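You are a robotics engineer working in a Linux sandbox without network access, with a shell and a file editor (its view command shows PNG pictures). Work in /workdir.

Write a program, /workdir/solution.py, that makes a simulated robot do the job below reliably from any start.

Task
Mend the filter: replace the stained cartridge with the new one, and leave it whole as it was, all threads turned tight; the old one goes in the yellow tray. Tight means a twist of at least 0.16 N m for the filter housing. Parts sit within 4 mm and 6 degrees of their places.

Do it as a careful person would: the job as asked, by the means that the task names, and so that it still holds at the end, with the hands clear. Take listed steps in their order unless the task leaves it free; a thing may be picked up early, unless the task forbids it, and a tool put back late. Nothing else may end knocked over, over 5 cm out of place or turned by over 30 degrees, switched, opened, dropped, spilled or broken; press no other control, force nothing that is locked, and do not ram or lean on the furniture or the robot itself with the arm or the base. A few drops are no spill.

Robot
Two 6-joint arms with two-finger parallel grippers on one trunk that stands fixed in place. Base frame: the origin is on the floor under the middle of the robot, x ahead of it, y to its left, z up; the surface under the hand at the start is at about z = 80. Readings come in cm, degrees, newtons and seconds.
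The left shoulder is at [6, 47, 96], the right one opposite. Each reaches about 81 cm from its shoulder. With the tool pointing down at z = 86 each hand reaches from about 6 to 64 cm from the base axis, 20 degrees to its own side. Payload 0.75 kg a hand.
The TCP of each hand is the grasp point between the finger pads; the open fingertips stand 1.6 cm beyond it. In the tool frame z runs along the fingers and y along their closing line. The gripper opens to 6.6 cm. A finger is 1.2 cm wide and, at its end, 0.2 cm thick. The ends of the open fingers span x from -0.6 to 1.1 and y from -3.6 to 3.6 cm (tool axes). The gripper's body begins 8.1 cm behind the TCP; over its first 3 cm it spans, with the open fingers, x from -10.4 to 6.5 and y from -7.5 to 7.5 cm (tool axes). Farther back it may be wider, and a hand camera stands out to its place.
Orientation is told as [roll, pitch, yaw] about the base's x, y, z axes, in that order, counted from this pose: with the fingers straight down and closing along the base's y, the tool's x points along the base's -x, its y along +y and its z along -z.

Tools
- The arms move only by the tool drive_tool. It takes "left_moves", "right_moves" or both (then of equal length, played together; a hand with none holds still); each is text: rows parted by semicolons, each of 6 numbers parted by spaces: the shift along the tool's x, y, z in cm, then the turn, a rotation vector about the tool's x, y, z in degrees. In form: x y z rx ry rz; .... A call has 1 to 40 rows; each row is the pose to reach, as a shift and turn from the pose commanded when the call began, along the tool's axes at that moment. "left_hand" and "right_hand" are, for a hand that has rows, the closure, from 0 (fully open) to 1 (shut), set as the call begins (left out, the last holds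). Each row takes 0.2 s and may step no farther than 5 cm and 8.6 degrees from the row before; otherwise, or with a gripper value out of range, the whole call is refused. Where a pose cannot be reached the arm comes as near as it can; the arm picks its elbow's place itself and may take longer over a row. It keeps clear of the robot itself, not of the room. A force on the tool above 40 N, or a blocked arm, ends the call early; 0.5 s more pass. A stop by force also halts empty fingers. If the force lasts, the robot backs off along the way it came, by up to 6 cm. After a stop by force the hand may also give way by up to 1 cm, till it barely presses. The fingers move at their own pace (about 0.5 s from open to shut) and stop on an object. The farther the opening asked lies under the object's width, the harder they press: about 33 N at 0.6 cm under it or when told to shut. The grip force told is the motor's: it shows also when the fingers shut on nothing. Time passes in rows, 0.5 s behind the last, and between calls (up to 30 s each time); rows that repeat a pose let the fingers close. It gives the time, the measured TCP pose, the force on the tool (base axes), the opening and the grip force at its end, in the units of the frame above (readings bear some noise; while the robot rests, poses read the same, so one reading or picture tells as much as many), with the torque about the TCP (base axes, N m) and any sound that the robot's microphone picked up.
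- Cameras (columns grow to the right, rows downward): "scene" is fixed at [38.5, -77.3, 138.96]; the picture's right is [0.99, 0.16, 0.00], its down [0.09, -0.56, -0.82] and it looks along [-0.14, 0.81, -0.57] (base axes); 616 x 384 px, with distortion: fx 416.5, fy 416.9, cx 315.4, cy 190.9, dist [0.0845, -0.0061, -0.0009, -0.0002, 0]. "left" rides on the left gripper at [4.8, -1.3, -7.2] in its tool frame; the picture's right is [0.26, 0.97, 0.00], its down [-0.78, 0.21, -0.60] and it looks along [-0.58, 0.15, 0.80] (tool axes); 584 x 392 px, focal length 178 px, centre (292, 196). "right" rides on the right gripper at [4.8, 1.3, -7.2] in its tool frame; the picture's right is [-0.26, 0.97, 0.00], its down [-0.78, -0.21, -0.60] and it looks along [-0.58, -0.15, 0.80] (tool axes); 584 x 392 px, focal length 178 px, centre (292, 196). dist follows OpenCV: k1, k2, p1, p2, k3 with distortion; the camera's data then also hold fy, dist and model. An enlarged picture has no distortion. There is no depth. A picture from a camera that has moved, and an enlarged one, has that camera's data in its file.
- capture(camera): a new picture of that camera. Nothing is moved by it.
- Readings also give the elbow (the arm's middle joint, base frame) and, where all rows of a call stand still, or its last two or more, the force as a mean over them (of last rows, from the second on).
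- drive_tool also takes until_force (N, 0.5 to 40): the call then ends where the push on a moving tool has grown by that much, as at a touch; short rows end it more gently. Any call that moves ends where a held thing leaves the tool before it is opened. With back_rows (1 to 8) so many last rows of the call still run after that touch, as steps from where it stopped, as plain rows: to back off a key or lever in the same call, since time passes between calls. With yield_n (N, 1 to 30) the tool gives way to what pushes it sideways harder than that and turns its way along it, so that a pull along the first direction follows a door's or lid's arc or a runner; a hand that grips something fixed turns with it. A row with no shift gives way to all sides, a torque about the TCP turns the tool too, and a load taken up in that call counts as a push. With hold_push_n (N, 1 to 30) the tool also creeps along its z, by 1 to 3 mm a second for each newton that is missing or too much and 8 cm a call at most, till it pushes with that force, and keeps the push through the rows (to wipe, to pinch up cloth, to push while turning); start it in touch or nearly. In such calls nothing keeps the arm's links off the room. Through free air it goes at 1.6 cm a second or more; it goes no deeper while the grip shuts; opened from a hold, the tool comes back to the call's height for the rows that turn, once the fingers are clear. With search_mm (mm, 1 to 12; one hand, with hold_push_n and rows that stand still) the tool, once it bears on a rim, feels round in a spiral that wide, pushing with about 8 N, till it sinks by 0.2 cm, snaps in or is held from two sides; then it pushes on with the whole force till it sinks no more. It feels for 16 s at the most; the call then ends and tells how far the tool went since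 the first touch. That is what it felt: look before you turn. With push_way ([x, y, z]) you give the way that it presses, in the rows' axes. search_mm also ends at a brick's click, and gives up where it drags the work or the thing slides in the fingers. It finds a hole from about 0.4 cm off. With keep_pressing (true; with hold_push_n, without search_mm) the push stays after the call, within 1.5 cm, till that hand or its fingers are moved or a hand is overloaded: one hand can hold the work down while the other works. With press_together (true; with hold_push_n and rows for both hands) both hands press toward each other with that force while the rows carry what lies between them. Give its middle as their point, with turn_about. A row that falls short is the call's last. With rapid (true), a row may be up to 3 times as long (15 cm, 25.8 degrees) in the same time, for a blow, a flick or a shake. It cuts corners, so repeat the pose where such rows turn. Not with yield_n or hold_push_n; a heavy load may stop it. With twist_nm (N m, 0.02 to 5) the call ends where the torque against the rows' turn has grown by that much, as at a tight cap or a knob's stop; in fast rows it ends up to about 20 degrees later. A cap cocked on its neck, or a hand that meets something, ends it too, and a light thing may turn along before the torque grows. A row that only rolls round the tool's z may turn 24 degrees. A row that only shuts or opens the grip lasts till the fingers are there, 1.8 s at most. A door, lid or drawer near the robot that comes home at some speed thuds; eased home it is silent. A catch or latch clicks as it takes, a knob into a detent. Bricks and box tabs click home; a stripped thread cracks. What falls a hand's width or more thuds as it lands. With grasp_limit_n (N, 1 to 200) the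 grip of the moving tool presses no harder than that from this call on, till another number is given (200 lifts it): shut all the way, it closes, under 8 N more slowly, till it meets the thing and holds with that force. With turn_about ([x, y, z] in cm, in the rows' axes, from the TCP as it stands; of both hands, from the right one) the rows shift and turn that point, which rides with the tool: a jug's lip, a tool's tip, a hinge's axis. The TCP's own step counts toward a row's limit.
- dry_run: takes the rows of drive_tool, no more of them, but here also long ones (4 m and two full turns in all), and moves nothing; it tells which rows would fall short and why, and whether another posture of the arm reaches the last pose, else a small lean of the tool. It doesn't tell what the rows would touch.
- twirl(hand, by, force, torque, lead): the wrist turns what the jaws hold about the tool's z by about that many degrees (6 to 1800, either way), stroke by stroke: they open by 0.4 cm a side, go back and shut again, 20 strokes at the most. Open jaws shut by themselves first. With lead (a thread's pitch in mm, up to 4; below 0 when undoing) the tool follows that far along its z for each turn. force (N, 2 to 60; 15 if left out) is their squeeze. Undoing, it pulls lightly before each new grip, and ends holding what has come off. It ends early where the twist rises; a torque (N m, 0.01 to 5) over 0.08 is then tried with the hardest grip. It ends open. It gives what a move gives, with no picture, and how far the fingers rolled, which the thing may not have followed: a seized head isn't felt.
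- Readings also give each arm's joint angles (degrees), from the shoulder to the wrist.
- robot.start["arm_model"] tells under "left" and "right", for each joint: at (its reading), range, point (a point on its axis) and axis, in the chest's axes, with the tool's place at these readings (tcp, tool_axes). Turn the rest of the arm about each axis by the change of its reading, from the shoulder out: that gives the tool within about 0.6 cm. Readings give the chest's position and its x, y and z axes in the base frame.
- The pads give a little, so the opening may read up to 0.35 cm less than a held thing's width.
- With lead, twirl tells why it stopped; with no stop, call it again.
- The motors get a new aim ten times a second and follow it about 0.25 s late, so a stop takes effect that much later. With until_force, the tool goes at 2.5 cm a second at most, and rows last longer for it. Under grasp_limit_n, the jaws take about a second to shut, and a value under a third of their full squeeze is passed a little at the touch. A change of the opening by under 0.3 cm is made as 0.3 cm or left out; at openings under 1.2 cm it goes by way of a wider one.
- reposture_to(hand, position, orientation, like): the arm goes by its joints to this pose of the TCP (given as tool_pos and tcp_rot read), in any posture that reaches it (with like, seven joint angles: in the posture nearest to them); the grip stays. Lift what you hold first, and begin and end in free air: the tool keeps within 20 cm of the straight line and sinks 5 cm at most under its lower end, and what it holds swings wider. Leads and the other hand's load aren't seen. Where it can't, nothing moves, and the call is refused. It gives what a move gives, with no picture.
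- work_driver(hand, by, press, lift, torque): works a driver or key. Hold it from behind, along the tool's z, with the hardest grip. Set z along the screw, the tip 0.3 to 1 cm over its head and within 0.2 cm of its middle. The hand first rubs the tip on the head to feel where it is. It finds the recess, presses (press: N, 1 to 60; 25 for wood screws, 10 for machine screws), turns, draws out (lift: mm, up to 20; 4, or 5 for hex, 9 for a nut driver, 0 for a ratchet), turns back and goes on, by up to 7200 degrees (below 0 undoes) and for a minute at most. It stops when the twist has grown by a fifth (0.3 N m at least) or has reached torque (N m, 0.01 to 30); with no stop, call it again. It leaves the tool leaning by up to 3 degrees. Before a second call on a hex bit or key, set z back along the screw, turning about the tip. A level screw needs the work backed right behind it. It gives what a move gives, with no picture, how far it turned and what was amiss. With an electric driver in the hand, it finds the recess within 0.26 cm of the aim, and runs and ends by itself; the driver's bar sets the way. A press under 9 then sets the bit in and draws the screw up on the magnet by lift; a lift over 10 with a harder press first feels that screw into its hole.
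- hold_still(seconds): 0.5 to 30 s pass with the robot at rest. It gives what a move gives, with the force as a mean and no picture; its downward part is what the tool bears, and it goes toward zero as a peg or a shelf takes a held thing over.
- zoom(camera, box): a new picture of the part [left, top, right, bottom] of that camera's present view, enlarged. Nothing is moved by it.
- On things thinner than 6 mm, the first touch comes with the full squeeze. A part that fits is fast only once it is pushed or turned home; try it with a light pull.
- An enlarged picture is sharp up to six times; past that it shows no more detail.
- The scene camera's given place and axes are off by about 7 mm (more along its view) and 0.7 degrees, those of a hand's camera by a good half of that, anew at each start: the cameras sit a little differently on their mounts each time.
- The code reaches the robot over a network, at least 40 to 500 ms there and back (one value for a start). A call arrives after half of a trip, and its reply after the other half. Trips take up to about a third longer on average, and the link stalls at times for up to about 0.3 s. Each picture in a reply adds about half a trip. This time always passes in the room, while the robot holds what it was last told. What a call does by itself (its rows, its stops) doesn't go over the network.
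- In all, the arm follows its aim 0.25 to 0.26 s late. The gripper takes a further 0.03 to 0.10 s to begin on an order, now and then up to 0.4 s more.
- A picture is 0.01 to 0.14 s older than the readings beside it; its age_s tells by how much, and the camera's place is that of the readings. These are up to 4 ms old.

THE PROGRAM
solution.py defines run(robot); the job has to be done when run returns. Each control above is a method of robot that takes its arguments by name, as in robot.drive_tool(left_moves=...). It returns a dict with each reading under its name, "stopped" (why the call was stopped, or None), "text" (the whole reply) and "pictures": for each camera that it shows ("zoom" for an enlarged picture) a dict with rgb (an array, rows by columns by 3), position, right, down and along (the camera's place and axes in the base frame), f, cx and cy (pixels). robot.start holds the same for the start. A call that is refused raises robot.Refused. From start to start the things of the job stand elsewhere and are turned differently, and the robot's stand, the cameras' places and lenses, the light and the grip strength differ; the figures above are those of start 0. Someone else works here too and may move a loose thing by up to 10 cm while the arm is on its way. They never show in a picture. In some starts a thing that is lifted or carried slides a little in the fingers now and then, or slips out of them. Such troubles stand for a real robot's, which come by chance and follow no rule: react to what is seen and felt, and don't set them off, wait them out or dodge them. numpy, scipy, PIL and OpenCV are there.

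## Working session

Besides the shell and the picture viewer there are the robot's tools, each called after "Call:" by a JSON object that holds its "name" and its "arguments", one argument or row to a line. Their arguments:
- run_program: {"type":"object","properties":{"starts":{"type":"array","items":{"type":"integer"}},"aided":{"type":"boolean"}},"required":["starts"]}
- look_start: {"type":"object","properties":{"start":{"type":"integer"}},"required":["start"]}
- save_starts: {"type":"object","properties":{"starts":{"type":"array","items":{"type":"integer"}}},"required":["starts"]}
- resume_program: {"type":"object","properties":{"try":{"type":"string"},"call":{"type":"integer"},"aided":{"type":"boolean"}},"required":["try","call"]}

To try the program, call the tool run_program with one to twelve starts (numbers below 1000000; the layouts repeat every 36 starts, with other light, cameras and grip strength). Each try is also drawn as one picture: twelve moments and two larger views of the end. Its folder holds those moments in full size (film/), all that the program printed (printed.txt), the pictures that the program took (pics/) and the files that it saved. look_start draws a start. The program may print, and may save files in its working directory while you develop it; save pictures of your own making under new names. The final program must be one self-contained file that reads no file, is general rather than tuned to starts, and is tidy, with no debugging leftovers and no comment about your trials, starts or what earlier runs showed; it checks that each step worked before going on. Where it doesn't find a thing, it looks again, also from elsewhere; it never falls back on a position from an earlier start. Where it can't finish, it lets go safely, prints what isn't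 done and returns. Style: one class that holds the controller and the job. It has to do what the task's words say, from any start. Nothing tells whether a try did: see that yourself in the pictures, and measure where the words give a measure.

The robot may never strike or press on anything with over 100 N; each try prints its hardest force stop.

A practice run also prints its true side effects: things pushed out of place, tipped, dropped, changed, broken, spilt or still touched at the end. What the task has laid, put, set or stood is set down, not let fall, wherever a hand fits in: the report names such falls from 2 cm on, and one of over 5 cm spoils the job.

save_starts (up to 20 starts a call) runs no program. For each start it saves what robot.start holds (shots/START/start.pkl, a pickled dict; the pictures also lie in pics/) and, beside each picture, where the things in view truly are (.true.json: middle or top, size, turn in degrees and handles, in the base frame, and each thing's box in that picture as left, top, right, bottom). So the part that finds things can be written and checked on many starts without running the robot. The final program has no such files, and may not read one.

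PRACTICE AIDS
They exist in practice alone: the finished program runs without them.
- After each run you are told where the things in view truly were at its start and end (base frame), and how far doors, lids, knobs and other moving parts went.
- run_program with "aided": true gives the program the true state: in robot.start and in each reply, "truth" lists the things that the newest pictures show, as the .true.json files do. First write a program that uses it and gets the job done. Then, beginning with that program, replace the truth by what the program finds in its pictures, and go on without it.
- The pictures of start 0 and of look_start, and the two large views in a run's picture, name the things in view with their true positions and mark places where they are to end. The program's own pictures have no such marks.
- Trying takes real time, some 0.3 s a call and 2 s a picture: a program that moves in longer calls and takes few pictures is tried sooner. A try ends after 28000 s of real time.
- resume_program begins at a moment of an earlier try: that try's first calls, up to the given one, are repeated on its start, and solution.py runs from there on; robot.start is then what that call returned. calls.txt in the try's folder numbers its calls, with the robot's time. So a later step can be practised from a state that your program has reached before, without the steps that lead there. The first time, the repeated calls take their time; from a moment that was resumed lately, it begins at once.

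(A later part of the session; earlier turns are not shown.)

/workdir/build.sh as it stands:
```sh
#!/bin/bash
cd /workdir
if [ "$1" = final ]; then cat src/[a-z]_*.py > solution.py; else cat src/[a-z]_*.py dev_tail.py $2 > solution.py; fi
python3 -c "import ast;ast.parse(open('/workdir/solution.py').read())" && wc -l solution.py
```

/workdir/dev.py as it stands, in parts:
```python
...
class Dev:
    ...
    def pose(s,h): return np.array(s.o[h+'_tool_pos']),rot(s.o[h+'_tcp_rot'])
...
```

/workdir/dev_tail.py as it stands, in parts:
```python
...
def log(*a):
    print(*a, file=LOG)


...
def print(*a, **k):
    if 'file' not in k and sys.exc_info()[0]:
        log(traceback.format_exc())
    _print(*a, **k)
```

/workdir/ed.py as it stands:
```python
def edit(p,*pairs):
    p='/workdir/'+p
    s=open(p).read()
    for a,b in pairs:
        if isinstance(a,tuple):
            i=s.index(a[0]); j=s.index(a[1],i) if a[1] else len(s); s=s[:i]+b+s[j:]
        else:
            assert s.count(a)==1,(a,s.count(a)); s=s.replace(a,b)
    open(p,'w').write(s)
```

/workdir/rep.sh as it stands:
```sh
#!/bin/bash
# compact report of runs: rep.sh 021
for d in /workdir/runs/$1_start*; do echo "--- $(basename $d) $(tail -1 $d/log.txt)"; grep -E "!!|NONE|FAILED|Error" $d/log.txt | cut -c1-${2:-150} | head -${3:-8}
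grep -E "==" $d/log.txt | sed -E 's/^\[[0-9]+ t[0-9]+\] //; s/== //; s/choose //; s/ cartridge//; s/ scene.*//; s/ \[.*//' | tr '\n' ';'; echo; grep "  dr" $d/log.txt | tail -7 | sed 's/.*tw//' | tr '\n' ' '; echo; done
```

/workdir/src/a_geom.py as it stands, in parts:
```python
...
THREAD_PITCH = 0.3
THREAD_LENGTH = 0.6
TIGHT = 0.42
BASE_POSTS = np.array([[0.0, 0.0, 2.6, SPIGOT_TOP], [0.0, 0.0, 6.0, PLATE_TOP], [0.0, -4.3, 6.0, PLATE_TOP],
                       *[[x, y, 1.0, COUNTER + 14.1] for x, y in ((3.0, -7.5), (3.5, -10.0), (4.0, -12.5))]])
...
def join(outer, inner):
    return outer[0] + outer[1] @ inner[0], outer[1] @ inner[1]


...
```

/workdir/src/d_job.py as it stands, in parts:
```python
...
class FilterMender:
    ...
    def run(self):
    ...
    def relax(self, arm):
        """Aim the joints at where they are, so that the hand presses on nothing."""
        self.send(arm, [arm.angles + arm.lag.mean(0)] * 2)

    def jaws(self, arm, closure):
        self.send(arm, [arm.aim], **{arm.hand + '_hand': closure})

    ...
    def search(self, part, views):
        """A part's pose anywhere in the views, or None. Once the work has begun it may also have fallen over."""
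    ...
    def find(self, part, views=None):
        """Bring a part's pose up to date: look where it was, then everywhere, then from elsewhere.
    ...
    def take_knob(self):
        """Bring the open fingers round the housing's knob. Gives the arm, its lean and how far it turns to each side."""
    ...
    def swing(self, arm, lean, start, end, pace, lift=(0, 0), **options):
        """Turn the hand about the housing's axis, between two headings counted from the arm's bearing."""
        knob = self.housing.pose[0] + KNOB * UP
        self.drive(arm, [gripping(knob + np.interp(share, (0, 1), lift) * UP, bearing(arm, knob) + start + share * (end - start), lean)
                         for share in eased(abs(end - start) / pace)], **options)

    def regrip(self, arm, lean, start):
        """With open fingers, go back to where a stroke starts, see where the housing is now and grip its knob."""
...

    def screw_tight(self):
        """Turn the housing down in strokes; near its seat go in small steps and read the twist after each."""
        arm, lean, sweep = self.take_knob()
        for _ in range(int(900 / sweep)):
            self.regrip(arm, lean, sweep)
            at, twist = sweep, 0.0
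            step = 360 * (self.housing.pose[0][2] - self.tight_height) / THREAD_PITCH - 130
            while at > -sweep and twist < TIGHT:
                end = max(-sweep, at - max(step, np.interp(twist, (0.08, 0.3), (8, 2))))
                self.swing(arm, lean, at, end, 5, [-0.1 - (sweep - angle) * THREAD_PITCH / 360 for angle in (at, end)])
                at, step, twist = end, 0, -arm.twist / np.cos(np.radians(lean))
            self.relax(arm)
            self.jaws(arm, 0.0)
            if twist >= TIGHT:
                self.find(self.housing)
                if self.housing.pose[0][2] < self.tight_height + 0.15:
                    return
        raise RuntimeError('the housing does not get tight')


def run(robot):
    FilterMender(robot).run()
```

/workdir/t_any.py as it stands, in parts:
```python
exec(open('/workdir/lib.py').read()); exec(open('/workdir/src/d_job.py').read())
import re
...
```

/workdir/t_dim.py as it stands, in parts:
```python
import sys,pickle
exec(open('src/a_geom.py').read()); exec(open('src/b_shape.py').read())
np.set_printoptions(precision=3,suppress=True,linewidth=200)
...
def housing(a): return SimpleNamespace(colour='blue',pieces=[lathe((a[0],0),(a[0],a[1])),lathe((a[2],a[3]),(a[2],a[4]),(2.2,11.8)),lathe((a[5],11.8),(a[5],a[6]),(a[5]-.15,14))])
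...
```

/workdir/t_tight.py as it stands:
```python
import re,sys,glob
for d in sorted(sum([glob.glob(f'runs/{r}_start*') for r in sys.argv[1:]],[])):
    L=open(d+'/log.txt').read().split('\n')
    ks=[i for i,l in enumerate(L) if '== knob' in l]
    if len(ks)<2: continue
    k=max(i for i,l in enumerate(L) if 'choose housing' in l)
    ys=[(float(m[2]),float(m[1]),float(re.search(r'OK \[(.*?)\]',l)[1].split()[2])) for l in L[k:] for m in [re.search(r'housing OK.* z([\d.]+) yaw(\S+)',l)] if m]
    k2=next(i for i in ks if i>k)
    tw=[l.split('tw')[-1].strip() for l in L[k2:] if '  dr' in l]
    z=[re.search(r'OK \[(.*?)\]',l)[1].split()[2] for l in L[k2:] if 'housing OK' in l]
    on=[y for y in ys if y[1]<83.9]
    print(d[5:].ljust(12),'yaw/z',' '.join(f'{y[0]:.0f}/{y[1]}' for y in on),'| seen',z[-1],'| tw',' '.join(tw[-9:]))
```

```bash
cd /workdir && cat > t_tight2.py <<'EOF'
import re,sys,glob,numpy as np
for a in sys.argv[1:]:
    L=open(f'runs/{a}/log.txt').read().split('\n')
    k=max(i for i,l in enumerate(L) if '== knob' in l); out=[];tw=0
    for l in L[k:]:
        if 'housing OK' in l: out.append('\n  | yaw'+re.search(r'yaw(\S+)',l)[1]); tw=None
        if '  dr' in l:
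            e=re.search(r'err \[(.*?)\] \[(.*?)\] F \[(.*?)\] T \[(.*?)\]',l); t=float(l.split('tw')[-1])
            step=0 if tw is None else np.interp(tw,(.08,.3),(8,2)); tw=-t
            out.append(f"({step:.0f}° lag{float(e[2].split()[2]):.1f} {-t:.2f})")
    print(a,' '.join(out[-32:]))
EOF
python3 t_tight2.py 031_start15 032_start15 032_start17 032_start28 032_start21 031_start22; cat x_tight.py | head -40
```

```text
031_start15 
  | yaw-28.0 (0° lag0.2 -0.03) 
  | yaw173.0 (0° lag0.2 0.03) 
  | yaw14.0 (0° lag0.2 0.01) 
  | yaw-148.0 (0° lag0.3 0.02) 
  | yaw54.0 (0° lag0.3 0.11) (7° lag0.1 0.07) (8° lag0.0 -0.05) (8° lag0.3 0.09) (8° lag0.2 -0.02) (8° lag0.2 0.09) (8° lag0.5 0.07) (8° lag0.3 0.07) (8° lag0.5 0.25) (3° lag0.3 0.19) (5° lag0.6 0.25) (3° lag0.5 0.16) (6° lag0.8 0.31) (2° lag0.7 0.27) (3° lag0.4 0.09) (8° lag1.1 0.42) (2° lag1.2 0.47) 
  | yaw-28.0
032_start15 
  | yaw-31.0 (0° lag0.4 0.06) 
  | yaw171.0 (0° lag0.4 0.01) 
  | yaw11.0 (0° lag0.5 0.06) 
  | yaw-149.0 (0° lag0.4 -0.01) 
  | yaw53.0 (0° lag0.2 0.07) (8° lag0.3 0.01) (8° lag0.2 0.05) (8° lag0.4 0.08) (8° lag0.2 0.00) (8° lag0.2 0.04) (8° lag0.3 0.04) (8° lag0.3 0.04) (8° lag0.5 0.06) (8° lag0.7 0.17) (6° lag0.6 0.11) (7° lag0.7 0.27) (3° lag0.7 0.34) (2° lag1.0 0.42) (2° lag0.8 0.21) (4° lag1.2 0.40) (2° lag1.1 0.34) (2° lag0.5 0.02) (8° lag1.2 0.36) (2° lag1.3 0.56) 
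  | yaw-46.0
032_start17 
  | yaw-8.0 (0° lag-0.0 0.06) 
  | yaw-167.0 (0° lag0.5 0.07) 
  | yaw33.0 (0° lag0.3 0.06) 
  | yaw-127.0 (0° lag0.4 0.12) 
  | yaw74.0 (0° lag0.1 0.09) (8° lag0.3 0.06) (8° lag0.2 0.06) (8° lag0.1 0.05) (8° lag0.1 0.01) (8° lag0.3 0.04) (8° lag0.4 0.08) (8° lag0.2 0.09) (8° lag0.3 0.09) (8° lag0.1 -0.05) (8° lag0.3 0.13) (7° lag0.4 0.11) (7° lag0.6 0.25) (3° lag0.9 0.32) (2° lag0.8 0.35) (2° lag0.7 0.35) (2° lag0.9 0.31) (2° lag0.8 0.37) (2° lag1.0 0.43) 
  | yaw-59.0
032_start28 (0° lag0.1 -0.02) 
  | yaw-178.0 (0° lag0.3 0.03) 
  | yaw63.0 (0° lag0.0 0.00) (8° lag0.3 0.08) (8° lag0.4 0.12) (7° lag0.3 0.02) (8° lag0.4 0.03) (8° lag0.3 0.01) (8° lag0.3 0.06) (8° lag0.1 0.00) (8° lag0.2 0.08) (8° lag0.4 0.04) (8° lag0.3 0.04) (8° lag0.2 0.02) (8° lag0.3 0.02) (8° lag0.4 0.03) (8° lag0.4 0.13) 
  | yaw-57.0 (0° lag0.6 0.27) (3° lag0.4 0.18) (5° lag0.6 0.23) (4° lag0.8 0.37) (2° lag0.7 0.32) (2° lag1.1 0.34) (2° lag0.9 0.40) (2° lag0.4 0.18) (5° lag0.8 0.38) (2° lag1.1 0.40) (2° lag1.4 0.57) 
  | yaw-76.0
032_start21 
  | yaw-11.0 (0° lag0.1 0.06) 
  | yaw-172.0 (0° lag0.3 0.07) 
  | yaw29.0 (0° lag0.3 0.06) 
  | yaw-131.0 (0° lag0.1 -0.01) 
  | yaw68.0 (0° lag0.3 -0.00) (8° lag0.3 -0.03) (8° lag0.3 0.09) (8° lag0.1 -0.01) (8° lag0.2 0.05) (8° lag0.0 -0.02) (8° lag0.3 0.08) (8° lag0.3 0.06) (8° lag0.5 0.11) (7° lag0.4 0.13) (7° lag0.6 0.20) (5° lag0.8 0.34) (2° lag0.9 0.32) (2° lag0.8 0.33) (2° lag0.9 0.34) (2° lag0.7 0.25) (3° lag1.1 0.41) (2° lag1.2 0.37) (2° lag1.5 0.55) 
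  | yaw-31.0
031_start22 
  | yaw-11.0 (0° lag0.0 0.01) 
  | yaw-170.0 (0° lag0.0 0.10) 
  | yaw29.0 (0° lag0.2 0.09) 
  | yaw-131.0 (0° lag0.0 -0.01) 
  | yaw70.0 (0° lag-0.1 -0.01) (8° lag0.0 0.03) (8° lag0.0 0.07) (8° lag-0.1 0.08) (8° lag0.1 0.08) (8° lag0.0 0.03) (8° lag0.3 0.15) (6° lag0.3 0.21) (4° lag0.6 0.23) (4° lag0.4 0.23) (4° lag0.5 0.35) (2° lag0.5 0.26) (3° lag0.7 0.34) (2° lag1.4 0.83) 
  | yaw-25.0

def run(robot):
    r = Spy(robot)
    def show(tag, o):
        ts = [o['left_ft_torque'][2]] + [r.hold_still(seconds=0.5)['left_ft_torque'][2] for _ in range(5)]
        r.capture(camera='right')
        h, b = r.truth['filter housing'], r.truth['water filter base']
        log(tag, 'j7', r.last['left_joint angles'][6], 'T %.3f +- %.3f' % (np.mean(ts), np.std(ts)), 'hous', h['yaw'], h['foot_top_z'], 'base', b['yaw'], b['centre'], o['text'].split('\n')[-1][:80] if 'ound' in o['text'] else '')
    o = r.drive_tool(left_moves='; '.join(f'0 0 0 0 0 {a}' for a in range(5, 61, 5)))
    show(60, o)
    a = 60
    for step in [3]*22 + [5]*8:
        a += step
        o = r.drive_tool(left_moves=f'0 0 0 0 0 {step/2}; 0 0 0 0 0 {step}; 0 0 0 0 0 {step}')
        show(a, o)
```

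```bash
cd /workdir && python3 - <<'EOF'
from ed import edit
edit('src/d_job.py',(("    def screw_tight(","def run(robot)"),'''    def screw_tight(self):
        """Turn the housing down in strokes; near its seat go in small steps and read the twist after each."""
        arm, lean, sweep = self.take_knob()
        to_go, peak = 360 * THREAD_LENGTH / THREAD_PITCH, 0.0
        for _ in range(int(900 / sweep)):
            self.regrip(arm, lean, sweep)
            to_go = min(to_go, 360 * (self.housing.pose[0][2] - self.tight_height) / THREAD_PITCH)
            at, twist = sweep, 0.0
            while at > -sweep and twist < TIGHT:
                end = max(-sweep, at - max(to_go - 110, np.interp(peak, (0.1, 0.27), (8, 2))))
                self.swing(arm, lean, at, end, 5, [-0.1 - (sweep - angle) * THREAD_PITCH / 360 for angle in (at, end)])
                twist = (twist - 2 * arm.twist / np.cos(np.radians(lean))) / 3
                at, to_go, peak = end, to_go - (at - end), max(peak, twist)
            self.relax(arm)
            self.jaws(arm, 0.0)
            if twist >= TIGHT:
                self.find(self.housing)
                if self.housing.pose[0][2] < self.tight_height + 0.15:
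                    return
        raise RuntimeError('the housing does not get tight')


'''))
edit('src/a_geom.py',("TIGHT = 0.42\n","TIGHT = 0.44  # N m as read from the motors, whose friction is in it\n"))
EOF
./build.sh; cp -r src old/src_033
```

```text
1558 solution.py
```

Call:
{"name": "run_program", "arguments": {
  "starts": [32,34,35,39,54,83,92,120],
  "aided": true
}}

```text
start 32: the program ran to its end; ended at 678 s after 397 calls; force stops 0; side effects: none; picture: runs/033_start32/film.png
truly, at the start (base frame, cm): cartridge middle [52.4, 22.8, 84.6], turned 169.0 degrees; filter housing middle [46.5, 10.0, 90.0], turned -90.0 degrees; stained cartridge middle [46.5, 10.0, 88.8], turned -90.0 degrees; scrap top [45.0, -12.5, 80.4], turned -88.0 degrees; yellow tray middle [45.0, -12.5, 81.1], turned -88.0 degrees; water filter base middle [46.5, 6.2, 87.0], turned -90.0 degrees; dial middle [65.0, 19.0, 84.8], turned to 0.0 degrees (shut 0.0, open 355.0); kitchen timer middle [65.0, 19.0, 81.7], turned -100.0 degrees; small sauce bowl middle [64.5, 8.0, 82.5], turned -120.0 degrees; ginger root middle [63.5, 27.0, 81.1], turned -10.0 degrees; striped tea towel middle [46.1, -39.7, 80.1], its own corners [[34.8, -26.3, 80.1], [34.4, -52.0, 80.1], [56.6, -52.7, 80.3], [57.1, -27.0, 80.1]], 100% lying open; mug middle [64.0, -21.0, 84.7], turned -120.0 degrees
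truly, at the end (base frame, cm): cartridge middle [46.6, 10.0, 88.8], turned 123.0 degrees; filter housing middle [46.5, 10.0, 90.0], turned -11.0 degrees; stained cartridge middle [45.2, -12.7, 85.0], turned -139.0 degrees; scrap top [45.0, -12.5, 80.4], turned -88.0 degrees; yellow tray middle [45.0, -12.5, 81.1], turned -88.0 degrees; water filter base middle [46.5, 6.2, 87.0], turned -90.0 degrees; mug middle [64.0, -21.0, 84.7], turned -120.0 degrees; dial middle [65.0, 19.0, 84.8], turned to 0.0 degrees (shut 0.0, open 355.0); rice cooker heat dial middle [69.3, -3.8, 85.2], turned to 210.0 degrees (shut 210.0, open 0.0); small sauce bowl middle [64.5, 8.0, 82.5], turned -120.0 degrees; small rice bowl middle [53.2, 49.0, 82.8], turned -100.0 degrees; ginger root middle [63.5, 27.0, 81.1], turned -10.0 degrees; kitchen timer middle [65.0, 19.0, 81.7], turned -100.0 degrees; striped tea towel middle [46.1, -39.7, 80.1], its own corners [[34.8, -26.3, 80.1], [34.4, -52.0, 80.1], [56.6, -52.7, 80.3], [57.1, -27.0, 80.1]], 100% lying open; induction plate heat dial middle [66.4, 44.0, 83.7], turned to 210.0 degrees (shut 210.0, open 0.0)
truly, parts that move: dial turns from 0 (shut) to 355 (open) degrees: 0 at the start, 0 to 0 on the way, 0 at the end; induction plate heat dial turns from 210 (shut) to 0 (open) degrees: 210 at the start, 210 to 210 on the way, 210 at the end; pepper mill's head turns from 0 (shut) to 360 (open) degrees: 0 at the start, 0 to 0 on the way, 0 at the end; rice cooker heat dial turns from 210 (shut) to 0 (open) degrees: 210 at the start, 210 to 210 on the way, 210 at the end; kettle switch turns from 0 (shut) to 14 (open) degrees: 0 at the start, 0 to 0 on the way, 0 at the end
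The filter is mended.

start 34: the program ran to its end; ended at 874 s after 449 calls; force stops 0; side effects: none; picture: runs/033_start34/film.png
truly, at the start (base frame, cm): cartridge middle [34.0, 16.9, 84.6], turned -82.0 degrees; filter housing middle [36.5, 0.0, 90.0], turned -90.0 degrees; stained cartridge middle [36.5, 0.0, 88.8], turned -90.0 degrees; scrap top [35.0, -22.5, 80.4], turned -88.0 degrees; water filter base middle [36.5, -3.8, 87.0], turned -90.0 degrees; yellow tray middle [35.0, -22.5, 81.1], turned -88.0 degrees; rice cooker heat dial middle [59.3, -13.8, 85.2], turned to 210.0 degrees (shut 210.0, open 0.0); small sauce bowl middle [54.5, -2.0, 82.5], turned -120.0 degrees; mug middle [54.0, -31.0, 84.7], turned -120.0 degrees; dial middle [55.0, 9.0, 84.8], turned to 0.0 degrees (shut 0.0, open 355.0); kitchen timer middle [55.0, 9.0, 81.7], turned -100.0 degrees; ginger root middle [53.5, 17.0, 81.1], turned -10.0 degrees; pepper mill's head middle [65.0, 5.0, 94.7], turned to 0.0 degrees (shut 0.0, open 360.0); rice cooker lid middle [72.3, -15.2, 101.5], turned -96.0 degrees; pepper mill middle [65.0, 5.0, 86.1], turned -90.0 degrees; small rice bowl middle [43.2, 39.0, 82.8], turned -100.0 degrees
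truly, at the end (base frame, cm): cartridge middle [36.4, 0.1, 88.8], turned -117.0 degrees; filter housing middle [36.4, 0.1, 90.0], turned -22.0 degrees; stained cartridge middle [34.9, -22.5, 85.0], turned -121.0 degrees; scrap top [35.0, -22.5, 80.4], turned -88.0 degrees; yellow tray middle [35.0, -22.5, 81.1], turned -88.0 degrees; water filter base middle [36.4, -3.7, 87.0], turned -89.0 degrees; small rice bowl middle [43.2, 39.0, 82.8], turned -100.0 degrees; dial middle [55.0, 9.0, 84.8], turned to 0.0 degrees (shut 0.0, open 355.0); ginger root middle [53.5, 17.0, 81.1], turned -10.0 degrees; mug middle [54.0, -31.0, 84.7], turned -120.0 degrees; kitchen timer middle [55.0, 9.0, 81.7], turned -100.0 degrees; rice cooker heat dial middle [59.3, -13.8, 85.2], turned to 210.0 degrees (shut 210.0, open 0.0); small sauce bowl middle [54.5, -2.0, 82.5], turned -120.0 degrees; induction plate heat dial middle [56.4, 34.0, 83.7], turned to 210.0 degrees (shut 210.0, open 0.0); striped tea towel middle [36.1, -49.7, 80.1], its own corners [[24.8, -36.2, 80.1], [24.4, -62.0, 80.1], [46.6, -62.7, 80.3], [47.1, -37.0, 80.1]], 100% lying open; pepper mill's head middle [65.0, 5.0, 94.7], turned to 0.0 degrees (shut 0.0, open 360.0)
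truly, parts that move: rice cooker heat dial turns from 210 (shut) to 0 (open) degrees: 210 at the start, 210 to 210 on the way, 210 at the end; dial turns from 0 (shut) to 355 (open) degrees: 0 at the start, 0 to 0 on the way, 0 at the end; pepper mill's head turns from 0 (shut) to 360 (open) degrees: 0 at the start, 0 to 0 on the way, 0 at the end; induction plate heat dial turns from 210 (shut) to 0 (open) degrees: 210 at the start, 210 to 210 on the way, 210 at the end; kettle switch turns from 0 (shut) to 14 (open) degrees: 0 at the start, 0 to 0 on the way, 0 at the end
The filter is mended.

start 35: the program ran to its end; ended at 638 s after 388 calls; force stops 0; side effects: none; picture: runs/033_start35/film.png
truly, at the start (base frame, cm): cartridge middle [38.8, 26.9, 84.6], turned -110.0 degrees; filter housing middle [36.5, 5.0, 90.0], turned -90.0 degrees; stained cartridge middle [36.5, 5.0, 88.8], turned -90.0 degrees; scrap top [35.0, -17.5, 80.4], turned -88.0 degrees; water filter base middle [36.5, 1.2, 87.0], turned -90.0 degrees; yellow tray middle [35.0, -17.5, 81.1], turned -88.0 degrees; dial middle [55.0, 14.0, 84.8], turned to 0.0 degrees (shut 0.0, open 355.0); ginger root middle [53.5, 22.0, 81.1], turned -10.0 degrees; kitchen timer middle [55.0, 14.0, 81.7], turned -100.0 degrees; pepper mill's head middle [65.0, 10.0, 94.7], turned to 0.0 degrees (shut 0.0, open 360.0); small rice bowl middle [43.2, 44.0, 82.8], turned -100.0 degrees; small sauce bowl middle [54.5, 3.0, 82.5], turned -120.0 degrees; induction plate heat dial middle [56.4, 39.0, 83.7], turned to 210.0 degrees (shut 210.0, open 0.0); pepper mill middle [65.0, 10.0, 86.1], turned -90.0 degrees; rice cooker heat dial middle [59.3, -8.8, 85.2], turned to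 210.0 degrees (shut 210.0, open 0.0); mug middle [54.0, -26.0, 84.7], turned -120.0 degrees
truly, at the end (base frame, cm): cartridge middle [36.5, 5.0, 88.8], turned 177.0 degrees; filter housing middle [36.5, 5.0, 90.0], turned -37.0 degrees; stained cartridge middle [35.0, -17.3, 85.0], turned -124.0 degrees; scrap top [35.0, -17.5, 80.4], turned -88.0 degrees; yellow tray middle [35.0, -17.5, 81.1], turned -88.0 degrees; water filter base middle [36.5, 1.2, 87.0], turned -90.0 degrees; small rice bowl middle [43.2, 44.0, 82.8], turned -100.0 degrees; mug middle [54.0, -26.0, 84.7], turned -120.0 degrees; dial middle [55.0, 14.0, 84.8], turned to 0.0 degrees (shut 0.0, open 355.0); ginger root middle [53.5, 22.0, 81.1], turned -10.0 degrees; rice cooker heat dial middle [59.3, -8.8, 85.2], turned to 210.0 degrees (shut 210.0, open 0.0); kitchen timer middle [55.0, 14.0, 81.7], turned -100.0 degrees; small sauce bowl middle [54.5, 3.0, 82.5], turned -120.0 degrees; striped tea towel middle [36.1, -44.7, 80.1], its own corners [[24.8, -31.2, 80.1], [24.4, -57.0, 80.1], [46.6, -57.7, 80.3], [47.1, -32.0, 80.1]], 100% lying open; induction plate heat dial middle [56.4, 39.0, 83.7], turned to 210.0 degrees (shut 210.0, open 0.0); pepper mill's head middle [65.0, 10.0, 94.7], turned to 0.0 degrees (shut 0.0, open 360.0)
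truly, parts that move: dial turns from 0 (shut) to 355 (open) degrees: 0 at the start, 0 to 0 on the way, 0 at the end; pepper mill's head turns from 0 (shut) to 360 (open) degrees: 0 at the start, 0 to 0 on the way, 0 at the end; induction plate heat dial turns from 210 (shut) to 0 (open) degrees: 210 at the start, 210 to 210 on the way, 210 at the end; rice cooker heat dial turns from 210 (shut) to 0 (open) degrees: 210 at the start, 210 to 210 on the way, 210 at the end; kettle lid turns from 0 (shut) to 82 (open) degrees: -0 at the start, -0 to -0 on the way, -0 at the end; kettle switch turns from 0 (shut) to 14 (open) degrees: 0 at the start, 0 to 0 on the way, 0 at the end
The filter is mended.

start 39: the program ran to its end; ended at 753 s after 390 calls; force stops 0; side effects: none; picture: runs/033_start39/film.png
truly, at the start (base frame, cm): cartridge middle [38.3, 29.8, 84.6], turned -128.0 degrees; filter housing middle [36.5, 10.0, 90.0], turned -90.0 degrees; stained cartridge middle [36.5, 10.0, 88.8], turned -90.0 degrees; scrap top [35.0, -12.5, 80.4], turned -88.0 degrees; yellow tray middle [35.0, -12.5, 81.1], turned -88.0 degrees; water filter base middle [36.5, 6.2, 87.0], turned -90.0 degrees; mug middle [54.0, -21.0, 84.7], turned -120.0 degrees; rice cooker heat dial middle [59.3, -3.8, 85.2], turned to 210.0 degrees (shut 210.0, open 0.0); small sauce bowl middle [54.5, 8.0, 82.5], turned -120.0 degrees; dial middle [55.0, 19.0, 84.8], turned to 0.0 degrees (shut 0.0, open 355.0); kitchen timer middle [55.0, 19.0, 81.7], turned -100.0 degrees; ginger root middle [53.5, 27.0, 81.1], turned -10.0 degrees; pepper mill's head middle [65.0, 15.0, 94.7], turned to 0.0 degrees (shut 0.0, open 360.0); striped tea towel middle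 [36.1, -39.7, 80.1], its own corners [[24.8, -26.2, 80.1], [24.4, -52.0, 80.1], [46.6, -52.7, 80.3], [47.1, -26.9, 80.1]], 100% lying open; small rice bowl middle [43.2, 49.0, 82.8], turned -100.0 degrees
truly, at the end (base frame, cm): cartridge middle [36.5, 10.0, 88.8], turned 139.0 degrees; filter housing middle [36.5, 10.0, 90.0], turned -8.0 degrees; stained cartridge middle [35.0, -12.6, 85.0], turned -138.0 degrees; scrap top [35.0, -12.5, 80.4], turned -88.0 degrees; yellow tray middle [35.0, -12.5, 81.1], turned -88.0 degrees; water filter base middle [36.5, 6.2, 87.0], turned -90.0 degrees; mug middle [54.0, -21.0, 84.7], turned -120.0 degrees; small rice bowl middle [43.2, 49.0, 82.8], turned -100.0 degrees; rice cooker heat dial middle [59.3, -3.8, 85.2], turned to 210.0 degrees (shut 210.0, open 0.0); dial middle [55.0, 19.0, 84.8], turned to 0.0 degrees (shut 0.0, open 355.0); ginger root middle [53.5, 27.0, 81.1], turned -10.0 degrees; small sauce bowl middle [54.5, 8.0, 82.5], turned -120.0 degrees; kitchen timer middle [55.0, 19.0, 81.7], turned -100.0 degrees; striped tea towel middle [36.1, -39.7, 80.1], its own corners [[24.8, -26.2, 80.1], [24.4, -52.0, 80.1], [46.6, -52.7, 80.3], [47.1, -26.9, 80.1]], 100% lying open; induction plate heat dial middle [56.4, 44.0, 83.7], turned to 210.0 degrees (shut 210.0, open 0.0); pepper mill's head middle [65.0, 15.0, 94.7], turned to 0.0 degrees (shut 0.0, open 360.0)
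truly, parts that move: rice cooker heat dial turns from 210 (shut) to 0 (open) degrees: 210 at the start, 210 to 210 on the way, 210 at the end; dial turns from 0 (shut) to 355 (open) degrees: 0 at the start, 0 to 0 on the way, 0 at the end; pepper mill's head turns from 0 (shut) to 360 (open) degrees: 0 at the start, 0 to 0 on the way, 0 at the end; induction plate heat dial turns from 210 (shut) to 0 (open) degrees: 210 at the start, 210 to 210 on the way, 210 at the end; kettle lid turns from 0 (shut) to 82 (open) degrees: -0 at the start, -0 to -0 on the way, -0 at the end; kettle switch turns from 0 (shut) to 14 (open) degrees: 0 at the start, 0 to 0 on the way, 0 at the end
The filter is mended.

start 54: the program ran to its end; ended at 828 s after 390 calls; force stops 0; side effects: none; picture: runs/033_start54/film.png
truly, at the start (base frame, cm): cartridge middle [32.5, -0.1, 84.6], turned 98.0 degrees; filter housing middle [36.5, -10.0, 90.0], turned -90.0 degrees; stained cartridge middle [36.5, -10.0, 88.8], turned -90.0 degrees; scrap top [35.0, -32.5, 80.4], turned -88.0 degrees; water filter base middle [36.5, -13.8, 87.0], turned -90.0 degrees; dial middle [55.0, -1.0, 84.8], turned to 0.0 degrees (shut 0.0, open 355.0); ginger root middle [53.5, 7.0, 81.1], turned -10.0 degrees; kitchen timer middle [55.0, -1.0, 81.7], turned -100.0 degrees; small sauce bowl middle [54.5, -12.0, 82.5], turned -120.0 degrees; small rice bowl middle [43.2, 29.0, 82.8], turned -100.0 degrees; yellow tray middle [35.0, -32.5, 81.1], turned -88.0 degrees; pepper mill's head middle [65.0, -5.0, 94.7], turned to 0.0 degrees (shut 0.0, open 360.0); induction plate heat dial middle [56.4, 24.0, 83.7], turned to 210.0 degrees (shut 210.0, open 0.0); pepper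 mill middle [65.0, -5.0, 86.1], turned -90.0 degrees; mug middle [54.0, -41.0, 84.7], turned -120.0 degrees; rice cooker heat dial middle [59.3, -23.8, 85.2], turned to 210.0 degrees (shut 210.0, open 0.0)
truly, at the end (base frame, cm): cartridge middle [36.5, -9.9, 88.8], turned 88.0 degrees; filter housing middle [36.5, -10.0, 90.0], turned -27.0 degrees; stained cartridge middle [35.0, -32.4, 85.0], turned -143.0 degrees; scrap top [35.0, -32.5, 80.4], turned -88.0 degrees; yellow tray middle [35.0, -32.5, 81.1], turned -88.0 degrees; water filter base middle [36.5, -13.8, 87.0], turned -90.0 degrees; small rice bowl middle [43.2, 29.0, 82.8], turned -100.0 degrees; ginger root middle [53.5, 7.0, 81.1], turned -10.0 degrees; dial middle [55.0, -1.0, 84.8], turned to 0.0 degrees (shut 0.0, open 355.0); kitchen timer middle [55.0, -1.0, 81.7], turned -100.0 degrees; induction plate heat dial middle [56.4, 24.0, 83.7], turned to 210.0 degrees (shut 210.0, open 0.0); mug middle [54.0, -41.0, 84.7], turned -120.0 degrees; small sauce bowl middle [54.5, -12.0, 82.5], turned -120.0 degrees; rice cooker heat dial middle [59.3, -23.8, 85.2], turned to 210.0 degrees (shut 210.0, open 0.0); pepper mill's head middle [65.0, -5.0, 94.7], turned to 0.0 degrees (shut 0.0, open 360.0); striped tea towel middle [36.1, -59.7, 80.1], its own corners [[24.8, -46.2, 80.1], [24.4, -72.0, 80.1], [46.6, -72.7, 80.3], [47.1, -47.0, 80.1]], 100% lying open
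truly, parts that move: dial turns from 0 (shut) to 355 (open) degrees: 0 at the start, 0 to 0 on the way, 0 at the end; pepper mill's head turns from 0 (shut) to 360 (open) degrees: 0 at the start, 0 to 0 on the way, 0 at the end; induction plate heat dial turns from 210 (shut) to 0 (open) degrees: 210 at the start, 210 to 210 on the way, 210 at the end; rice cooker heat dial turns from 210 (shut) to 0 (open) degrees: 210 at the start, 210 to 210 on the way, 210 at the end; kettle lid turns from 0 (shut) to 82 (open) degrees: -0 at the start, -0 to -0 on the way, -0 at the end; kettle switch turns from 0 (shut) to 14 (open) degrees: 0 at the start, 0 to 0 on the way, 0 at the end; right pan cupboard door turns from 0 (shut) to 108 (open) degrees: 0 at the start, 0 to 0 on the way, 0 at the end
The filter is mended.

start 83: the program ran to its end; ended at 654 s after 400 calls; force stops 0; side effects: none; picture: runs/033_start83/film.png
truly, at the start (base frame, cm): cartridge middle [43.6, 9.5, 84.6], turned 94.0 degrees; filter housing middle [36.5, -5.0, 90.0], turned -90.0 degrees; stained cartridge middle [36.5, -5.0, 88.8], turned -90.0 degrees; scrap top [35.0, -27.5, 80.4], turned -88.0 degrees; yellow tray middle [35.0, -27.5, 81.1], turned -88.0 degrees; water filter base middle [36.5, -8.8, 87.0], turned -90.0 degrees; mug middle [54.0, -36.0, 84.7], turned -120.0 degrees; rice cooker heat dial middle [59.3, -18.8, 85.2], turned to 210.0 degrees (shut 210.0, open 0.0); small sauce bowl middle [54.5, -7.0, 82.5], turned -120.0 degrees; rice cooker lid middle [72.3, -20.1, 101.5], turned -96.0 degrees; pepper mill's head middle [65.0, 0.0, 94.7], turned to 0.0 degrees (shut 0.0, open 360.0); dial middle [55.0, 4.0, 84.8], turned to 0.0 degrees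 (shut 0.0, open 355.0); small rice bowl middle [43.2, 34.0, 82.8], turned -100.0 degrees; kitchen timer middle [55.0, 4.0, 81.7], turned -100.0 degrees; striped tea towel middle [36.1, -54.7, 80.1], its own corners [[24.8, -41.2, 80.1], [24.4, -67.0, 80.1], [46.6, -67.7, 80.3], [47.1, -41.9, 80.1]], 100% lying open; rice cooker middle [72.3, -20.1, 89.5], turned -96.0 degrees
truly, at the end (base frame, cm): cartridge middle [36.5, -5.1, 88.8], turned 79.0 degrees; filter housing middle [36.4, -5.0, 90.0], turned -24.0 degrees; stained cartridge middle [34.7, -27.6, 85.0], turned -139.0 degrees; scrap top [35.0, -27.5, 80.4], turned -88.0 degrees; yellow tray middle [35.0, -27.5, 81.1], turned -88.0 degrees; water filter base middle [36.5, -8.8, 87.0], turned -90.0 degrees; small rice bowl middle [43.2, 34.0, 82.8], turned -100.0 degrees; dial middle [55.0, 4.0, 84.8], turned to 0.0 degrees (shut 0.0, open 355.0); ginger root middle [53.5, 12.0, 81.1], turned -10.0 degrees; kitchen timer middle [55.0, 4.0, 81.7], turned -100.0 degrees; mug middle [54.0, -36.0, 84.7], turned -120.0 degrees; rice cooker heat dial middle [59.3, -18.8, 85.2], turned to 210.0 degrees (shut 210.0, open 0.0); small sauce bowl middle [54.5, -7.0, 82.5], turned -120.0 degrees; induction plate heat dial middle [56.4, 29.0, 83.7], turned to 210.0 degrees (shut 210.0, open 0.0); striped tea towel middle [36.1, -54.7, 80.1], its own corners [[24.8, -41.2, 80.1], [24.4, -67.0, 80.1], [46.6, -67.7, 80.3], [47.1, -41.9, 80.1]], 100% lying open; pepper mill's head middle [65.0, 0.0, 94.7], turned to 0.0 degrees (shut 0.0, open 360.0)
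truly, parts that move: rice cooker heat dial turns from 210 (shut) to 0 (open) degrees: 210 at the start, 210 to 210 on the way, 210 at the end; pepper mill's head turns from 0 (shut) to 360 (open) degrees: 0 at the start, 0 to 0 on the way, 0 at the end; dial turns from 0 (shut) to 355 (open) degrees: 0 at the start, 0 to 0 on the way, 0 at the end; induction plate heat dial turns from 210 (shut) to 0 (open) degrees: 210 at the start, 210 to 210 on the way, 210 at the end; kettle lid turns from 0 (shut) to 82 (open) degrees: -0 at the start, -0 to -0 on the way, -0 at the end; kettle switch turns from 0 (shut) to 14 (open) degrees: 0 at the start, 0 to 0 on the way, 0 at the end
The filter is mended.

start 92: the program ran to its end; ended at 687 s after 412 calls; force stops 0; side effects: none; picture: runs/033_start92/film.png
truly, at the start (base frame, cm): cartridge middle [35.5, 17.6, 84.6], turned 17.0 degrees; filter housing middle [41.5, 5.0, 90.0], turned -90.0 degrees; stained cartridge middle [41.5, 5.0, 88.8], turned -90.0 degrees; scrap top [40.0, -17.5, 80.4], turned -88.0 degrees; yellow tray middle [40.0, -17.5, 81.1], turned -88.0 degrees; water filter base middle [41.5, 1.2, 87.0], turned -90.0 degrees; small sauce bowl middle [59.5, 3.0, 82.5], turned -120.0 degrees; dial middle [60.0, 14.0, 84.8], turned to 0.0 degrees (shut 0.0, open 355.0); mug middle [59.0, -26.0, 84.7], turned -120.0 degrees; rice cooker heat dial middle [64.3, -8.8, 85.2], turned to 210.0 degrees (shut 210.0, open 0.0); kitchen timer middle [60.0, 14.0, 81.7], turned -100.0 degrees; ginger root middle [58.5, 22.0, 81.1], turned -10.0 degrees
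truly, at the end (base frame, cm): cartridge middle [41.6, 5.0, 88.8], turned -1.0 degrees; filter housing middle [41.5, 5.0, 90.0], turned -20.0 degrees; stained cartridge middle [40.2, -17.3, 85.0], turned -128.0 degrees; scrap top [40.0, -17.5, 80.4], turned -88.0 degrees; yellow tray middle [40.0, -17.5, 81.1], turned -88.0 degrees; water filter base middle [41.5, 1.2, 87.0], turned -90.0 degrees; small rice bowl middle [48.2, 44.0, 82.8], turned -100.0 degrees; mug middle [59.0, -26.0, 84.7], turned -120.0 degrees; dial middle [60.0, 14.0, 84.8], turned to 0.0 degrees (shut 0.0, open 355.0); ginger root middle [58.5, 22.0, 81.1], turned -10.0 degrees; rice cooker heat dial middle [64.3, -8.8, 85.2], turned to 210.0 degrees (shut 210.0, open 0.0); kitchen timer middle [60.0, 14.0, 81.7], turned -100.0 degrees; small sauce bowl middle [59.5, 3.0, 82.5], turned -120.0 degrees; striped tea towel middle [41.1, -44.7, 80.1], its own corners [[29.8, -31.2, 80.1], [29.4, -57.0, 80.1], [51.6, -57.7, 80.3], [52.1, -32.0, 80.1]], 100% lying open; induction plate heat dial middle [61.4, 39.0, 83.7], turned to 210.0 degrees (shut 210.0, open 0.0); pepper mill's head middle [70.0, 10.0, 94.7], turned to 0.0 degrees (shut 0.0, open 360.0)
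truly, parts that move: dial turns from 0 (shut) to 355 (open) degrees: 0 at the start, 0 to 0 on the way, 0 at the end; rice cooker heat dial turns from 210 (shut) to 0 (open) degrees: 210 at the start, 210 to 210 on the way, 210 at the end; induction plate heat dial turns from 210 (shut) to 0 (open) degrees: 210 at the start, 210 to 210 on the way, 210 at the end; pepper mill's head turns from 0 (shut) to 360 (open) degrees: 0 at the start, 0 to 0 on the way, 0 at the end; kettle switch turns from 0 (shut) to 14 (open) degrees: 0 at the start, 0 to 0 on the way, 0 at the end; kettle lid turns from 0 (shut) to 82 (open) degrees: -0 at the start, -0 to -0 on the way, -0 at the end
The filter is mended.

start 120: the program ran to its end; ended at 919 s after 508 calls; force stops 0; side effects: none; picture: runs/033_start120/film.png
truly, at the start (base frame, cm): cartridge middle [44.1, 27.5, 84.6], turned -12.0 degrees; filter housing middle [41.5, 10.0, 90.0], turned -90.0 degrees; stained cartridge middle [41.5, 10.0, 88.8], turned -90.0 degrees; scrap top [40.0, -12.5, 80.4], turned -88.0 degrees; yellow tray middle [40.0, -12.5, 81.1], turned -88.0 degrees; water filter base middle [41.5, 6.2, 87.0], turned -90.0 degrees; mug middle [59.0, -21.0, 84.7], turned -120.0 degrees; striped tea towel middle [41.1, -39.7, 80.1], its own corners [[29.8, -26.2, 80.1], [29.4, -52.0, 80.1], [51.6, -52.7, 80.3], [52.1, -27.0, 80.1]], 100% lying open; rice cooker heat dial middle [64.3, -3.8, 85.2], turned to 210.0 degrees (shut 210.0, open 0.0); dial middle [60.0, 19.0, 84.8], turned to 0.0 degrees (shut 0.0, open 355.0); small sauce bowl middle [59.5, 8.0, 82.5], turned -120.0 degrees; kitchen timer middle [60.0, 19.0, 81.7], turned -100.0 degrees; ginger root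 middle [58.5, 27.0, 81.1], turned -10.0 degrees
truly, at the end (base frame, cm): cartridge middle [41.6, 9.9, 88.8], turned -49.0 degrees; filter housing middle [41.5, 10.0, 90.0], turned -54.0 degrees; stained cartridge middle [40.1, -12.7, 85.0], turned -13.0 degrees; scrap top [40.0, -12.5, 80.4], turned -88.0 degrees; yellow tray middle [40.0, -12.5, 81.1], turned -88.0 degrees; water filter base middle [41.5, 6.2, 87.0], turned -90.0 degrees; mug middle [59.0, -21.0, 84.7], turned -120.0 degrees; rice cooker heat dial middle [64.3, -3.8, 85.2], turned to 210.0 degrees (shut 210.0, open 0.0); dial middle [60.0, 19.0, 84.8], turned to 0.0 degrees (shut 0.0, open 355.0); small sauce bowl middle [59.5, 8.0, 82.5], turned -120.0 degrees; small rice bowl middle [48.2, 49.0, 82.8], turned -100.0 degrees; ginger root middle [58.5, 27.0, 81.1], turned -10.0 degrees; kitchen timer middle [60.0, 19.0, 81.7], turned -100.0 degrees; striped tea towel middle [41.1, -39.7, 80.1], its own corners [[29.8, -26.2, 80.1], [29.4, -52.0, 80.1], [51.6, -52.7, 80.3], [52.1, -27.0, 80.1]], 100% lying open; induction plate heat dial middle [61.4, 44.0, 83.7], turned to 210.0 degrees (shut 210.0, open 0.0); pepper mill's head middle [70.0, 15.0, 94.7], turned to 0.0 degrees (shut 0.0, open 360.0)
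truly, parts that move: rice cooker heat dial turns from 210 (shut) to 0 (open) degrees: 210 at the start, 210 to 210 on the way, 210 at the end; dial turns from 0 (shut) to 355 (open) degrees: 0 at the start, 0 to 0 on the way, 0 at the end; pepper mill's head turns from 0 (shut) to 360 (open) degrees: 0 at the start, 0 to 0 on the way, 0 at the end; induction plate heat dial turns from 210 (shut) to 0 (open) degrees: 210 at the start, 210 to 210 on the way, 210 at the end; kettle switch turns from 0 (shut) to 14 (open) degrees: 0 at the start, 0 to 0 on the way, 0 at the end; kettle lid turns from 0 (shut) to 82 (open) degrees: -0 at the start, -0 to -0 on the way, -0 at the end; right pan cupboard door turns from 0 (shut) to 108 (open) degrees: 0 at the start, 0 to 0 on the way, 0 at the end
The filter is mended.
```

```bash
cd /workdir; python3 t_tight.py 033; ./rep.sh 033 150 4; wc -l src/*
```

```text
033_start120 yaw/z 71/80.0 -15/83.6 -15/83.6 -15/83.6 -175/83.5 25/83.4 -135/83.3 66/83.1 -54/83.0 | seen 83.05 | tw 0.02 -0.12 -0.13 -0.33 -0.30 -0.21 -0.23 -0.29 -0.77
033_start32  yaw/z 16/80.0 16/83.7 -10/83.6 -10/83.6 -10/83.6 -169/83.5 31/83.4 -129/83.2 71/83.1 -11/83.0 | seen 83. | tw 0.06 -0.04 -0.03 -0.18 -0.25 -0.23 -0.10 -0.35 -0.80
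033_start34  yaw/z 91/80.0 91/83.8 -7/83.6 -7/83.6 -7/83.6 -167/83.5 32/83.4 -127/83.2 73/83.1 -22/83.0 | seen 82.99 | tw -0.08 -0.22 -0.19 -0.20 -0.31 -0.25 -0.36 -0.19 -0.87
033_start35  yaw/z 56/80.0 56/83.4 -3/83.6 -3/83.6 -3/83.6 -163/83.5 36/83.4 -123/83.3 77/83.1 -37/83.0 | seen 83. | tw -0.00 -0.05 -0.01 -0.19 -0.22 -0.26 -0.34 -0.30 -0.68
033_start39  yaw/z 24/80.0 24/83.2 -8/83.6 -8/83.6 -8/83.6 -168/83.5 33/83.4 -127/83.2 72/83.1 -8/83.0 | seen 83.01 | tw -0.00 -0.04 -0.14 -0.11 -0.13 -0.30 -0.31 -0.48 -0.74
033_start54  yaw/z -104/80.0 -104/83.3 -12/83.6 -12/83.6 -12/83.6 -171/83.5 28/83.4 -132/83.2 68/83.1 -27/83.0 | seen 82.97 | tw -0.03 -0.03 -0.11 -0.13 -0.32 -0.19 -0.36 -0.46 -0.69
033_start83  yaw/z -101/80.0 -101/82.8 -10/83.6 -10/83.6 -10/83.6 -169/83.5 31/83.4 -130/83.2 71/83.1 -24/83.0 | seen 82.96 | tw 0.00 0.01 -0.04 0.03 -0.14 -0.10 -0.18 -0.19 -0.89
033_start92  yaw/z 18/80.0 18/83.5 -4/83.6 -4/83.6 -4/83.6 -164/83.5 36/83.4 -124/83.2 76/83.1 -20/83.0 | seen 83. | tw -0.07 -0.05 -0.13 -0.17 -0.19 -0.35 -0.32 -0.29 -0.67
--- 033_start120 cpu 79.105414235 calls 508 clock 918.7
  !! STOP 228 stopped in row 7 (left hand): the held thing left the tool; the commanded pose is now the measured one
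[235 t439] m27 new cartridge NONE [44.79 27.52 79.96] ax [ 0. -0.] [0.   0.1  0.04] T [49.6, 26.0] z78.9 yaw-59.0 tilt91
scale 1.0182;plate yaw -0.5;knob left (0, 80);housing left 5;stained left 45;new left 0;rescue new left 1 24;rescue new left 1 -23;new left 20;housing left 5;knob left (0, 80);
 -0.13  -0.33  -0.30  -0.21  -0.23  -0.29  -0.77 
--- 033_start32 cpu 56.724665521 calls 397 clock 678.4
scale 1.0209;plate yaw -0.0;knob left (0, 80);housing left 15;stained left 50;new left 10;housing left 15;knob left (0, 80);
 -0.03  -0.18  -0.25  -0.23  -0.10  -0.35  -0.80 
--- 033_start34 cpu 58.900949491 calls 449 clock 873.8
scale 1.0165;plate yaw 0.0;knob right (0, 80);housing left 15;stained right 10;new left 10;housing left 15;knob left (0, 80);
 -0.19  -0.20  -0.31  -0.25  -0.36  -0.19  -0.87 
--- 033_start35 cpu 57.608621184 calls 388 clock 638.0
scale 1.0064;plate yaw -0.2;knob left (0, 80);housing left 5;stained right 35;new left 0;housing left 5;knob left (0, 80);
 -0.01  -0.19  -0.22  -0.26  -0.34  -0.30  -0.68 
--- 033_start39 cpu 56.922839094 calls 390 clock 752.6
scale 1.0186;plate yaw 0.1;knob left (0, 80);housing left 0;stained left 40;new left 0;housing left 0;knob left (0, 80);
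 -0.14  -0.11  -0.13  -0.30  -0.31  -0.48  -0.74 
--- 033_start54 cpu 58.136368904 calls 390 clock 828.2
scale 1.0212;plate yaw 0.8;knob right (0, 80);housing right 0;stained right 10;new right 5;housing right 0;knob right (0, 80);
 -0.11  -0.13  -0.32  -0.19  -0.36  -0.46  -0.69 
--- 033_start83 cpu 55.912320365 calls 400 clock 653.7
scale 1.0107;plate yaw -0.1;knob right (0, 80);housing right 5;stained right 10;new left 25;housing right 5;knob right (0, 80);
 -0.04  0.03  -0.14  -0.10  -0.18  -0.19  -0.89 
--- 033_start92 cpu 54.642328743 calls 412 clock 687.2
scale 1.0137;plate yaw -0.3;knob left (0, 80);housing left 15;stained right 45;new left 10;housing left 15;knob left (0, 80);
 -0.13  -0.17  -0.19  -0.35  -0.32  -0.29  -0.67 
  284 src/a_geom.py
  202 src/b_shape.py
  175 src/c_arm.py
  761 src/d_job.py
 1422 total
```

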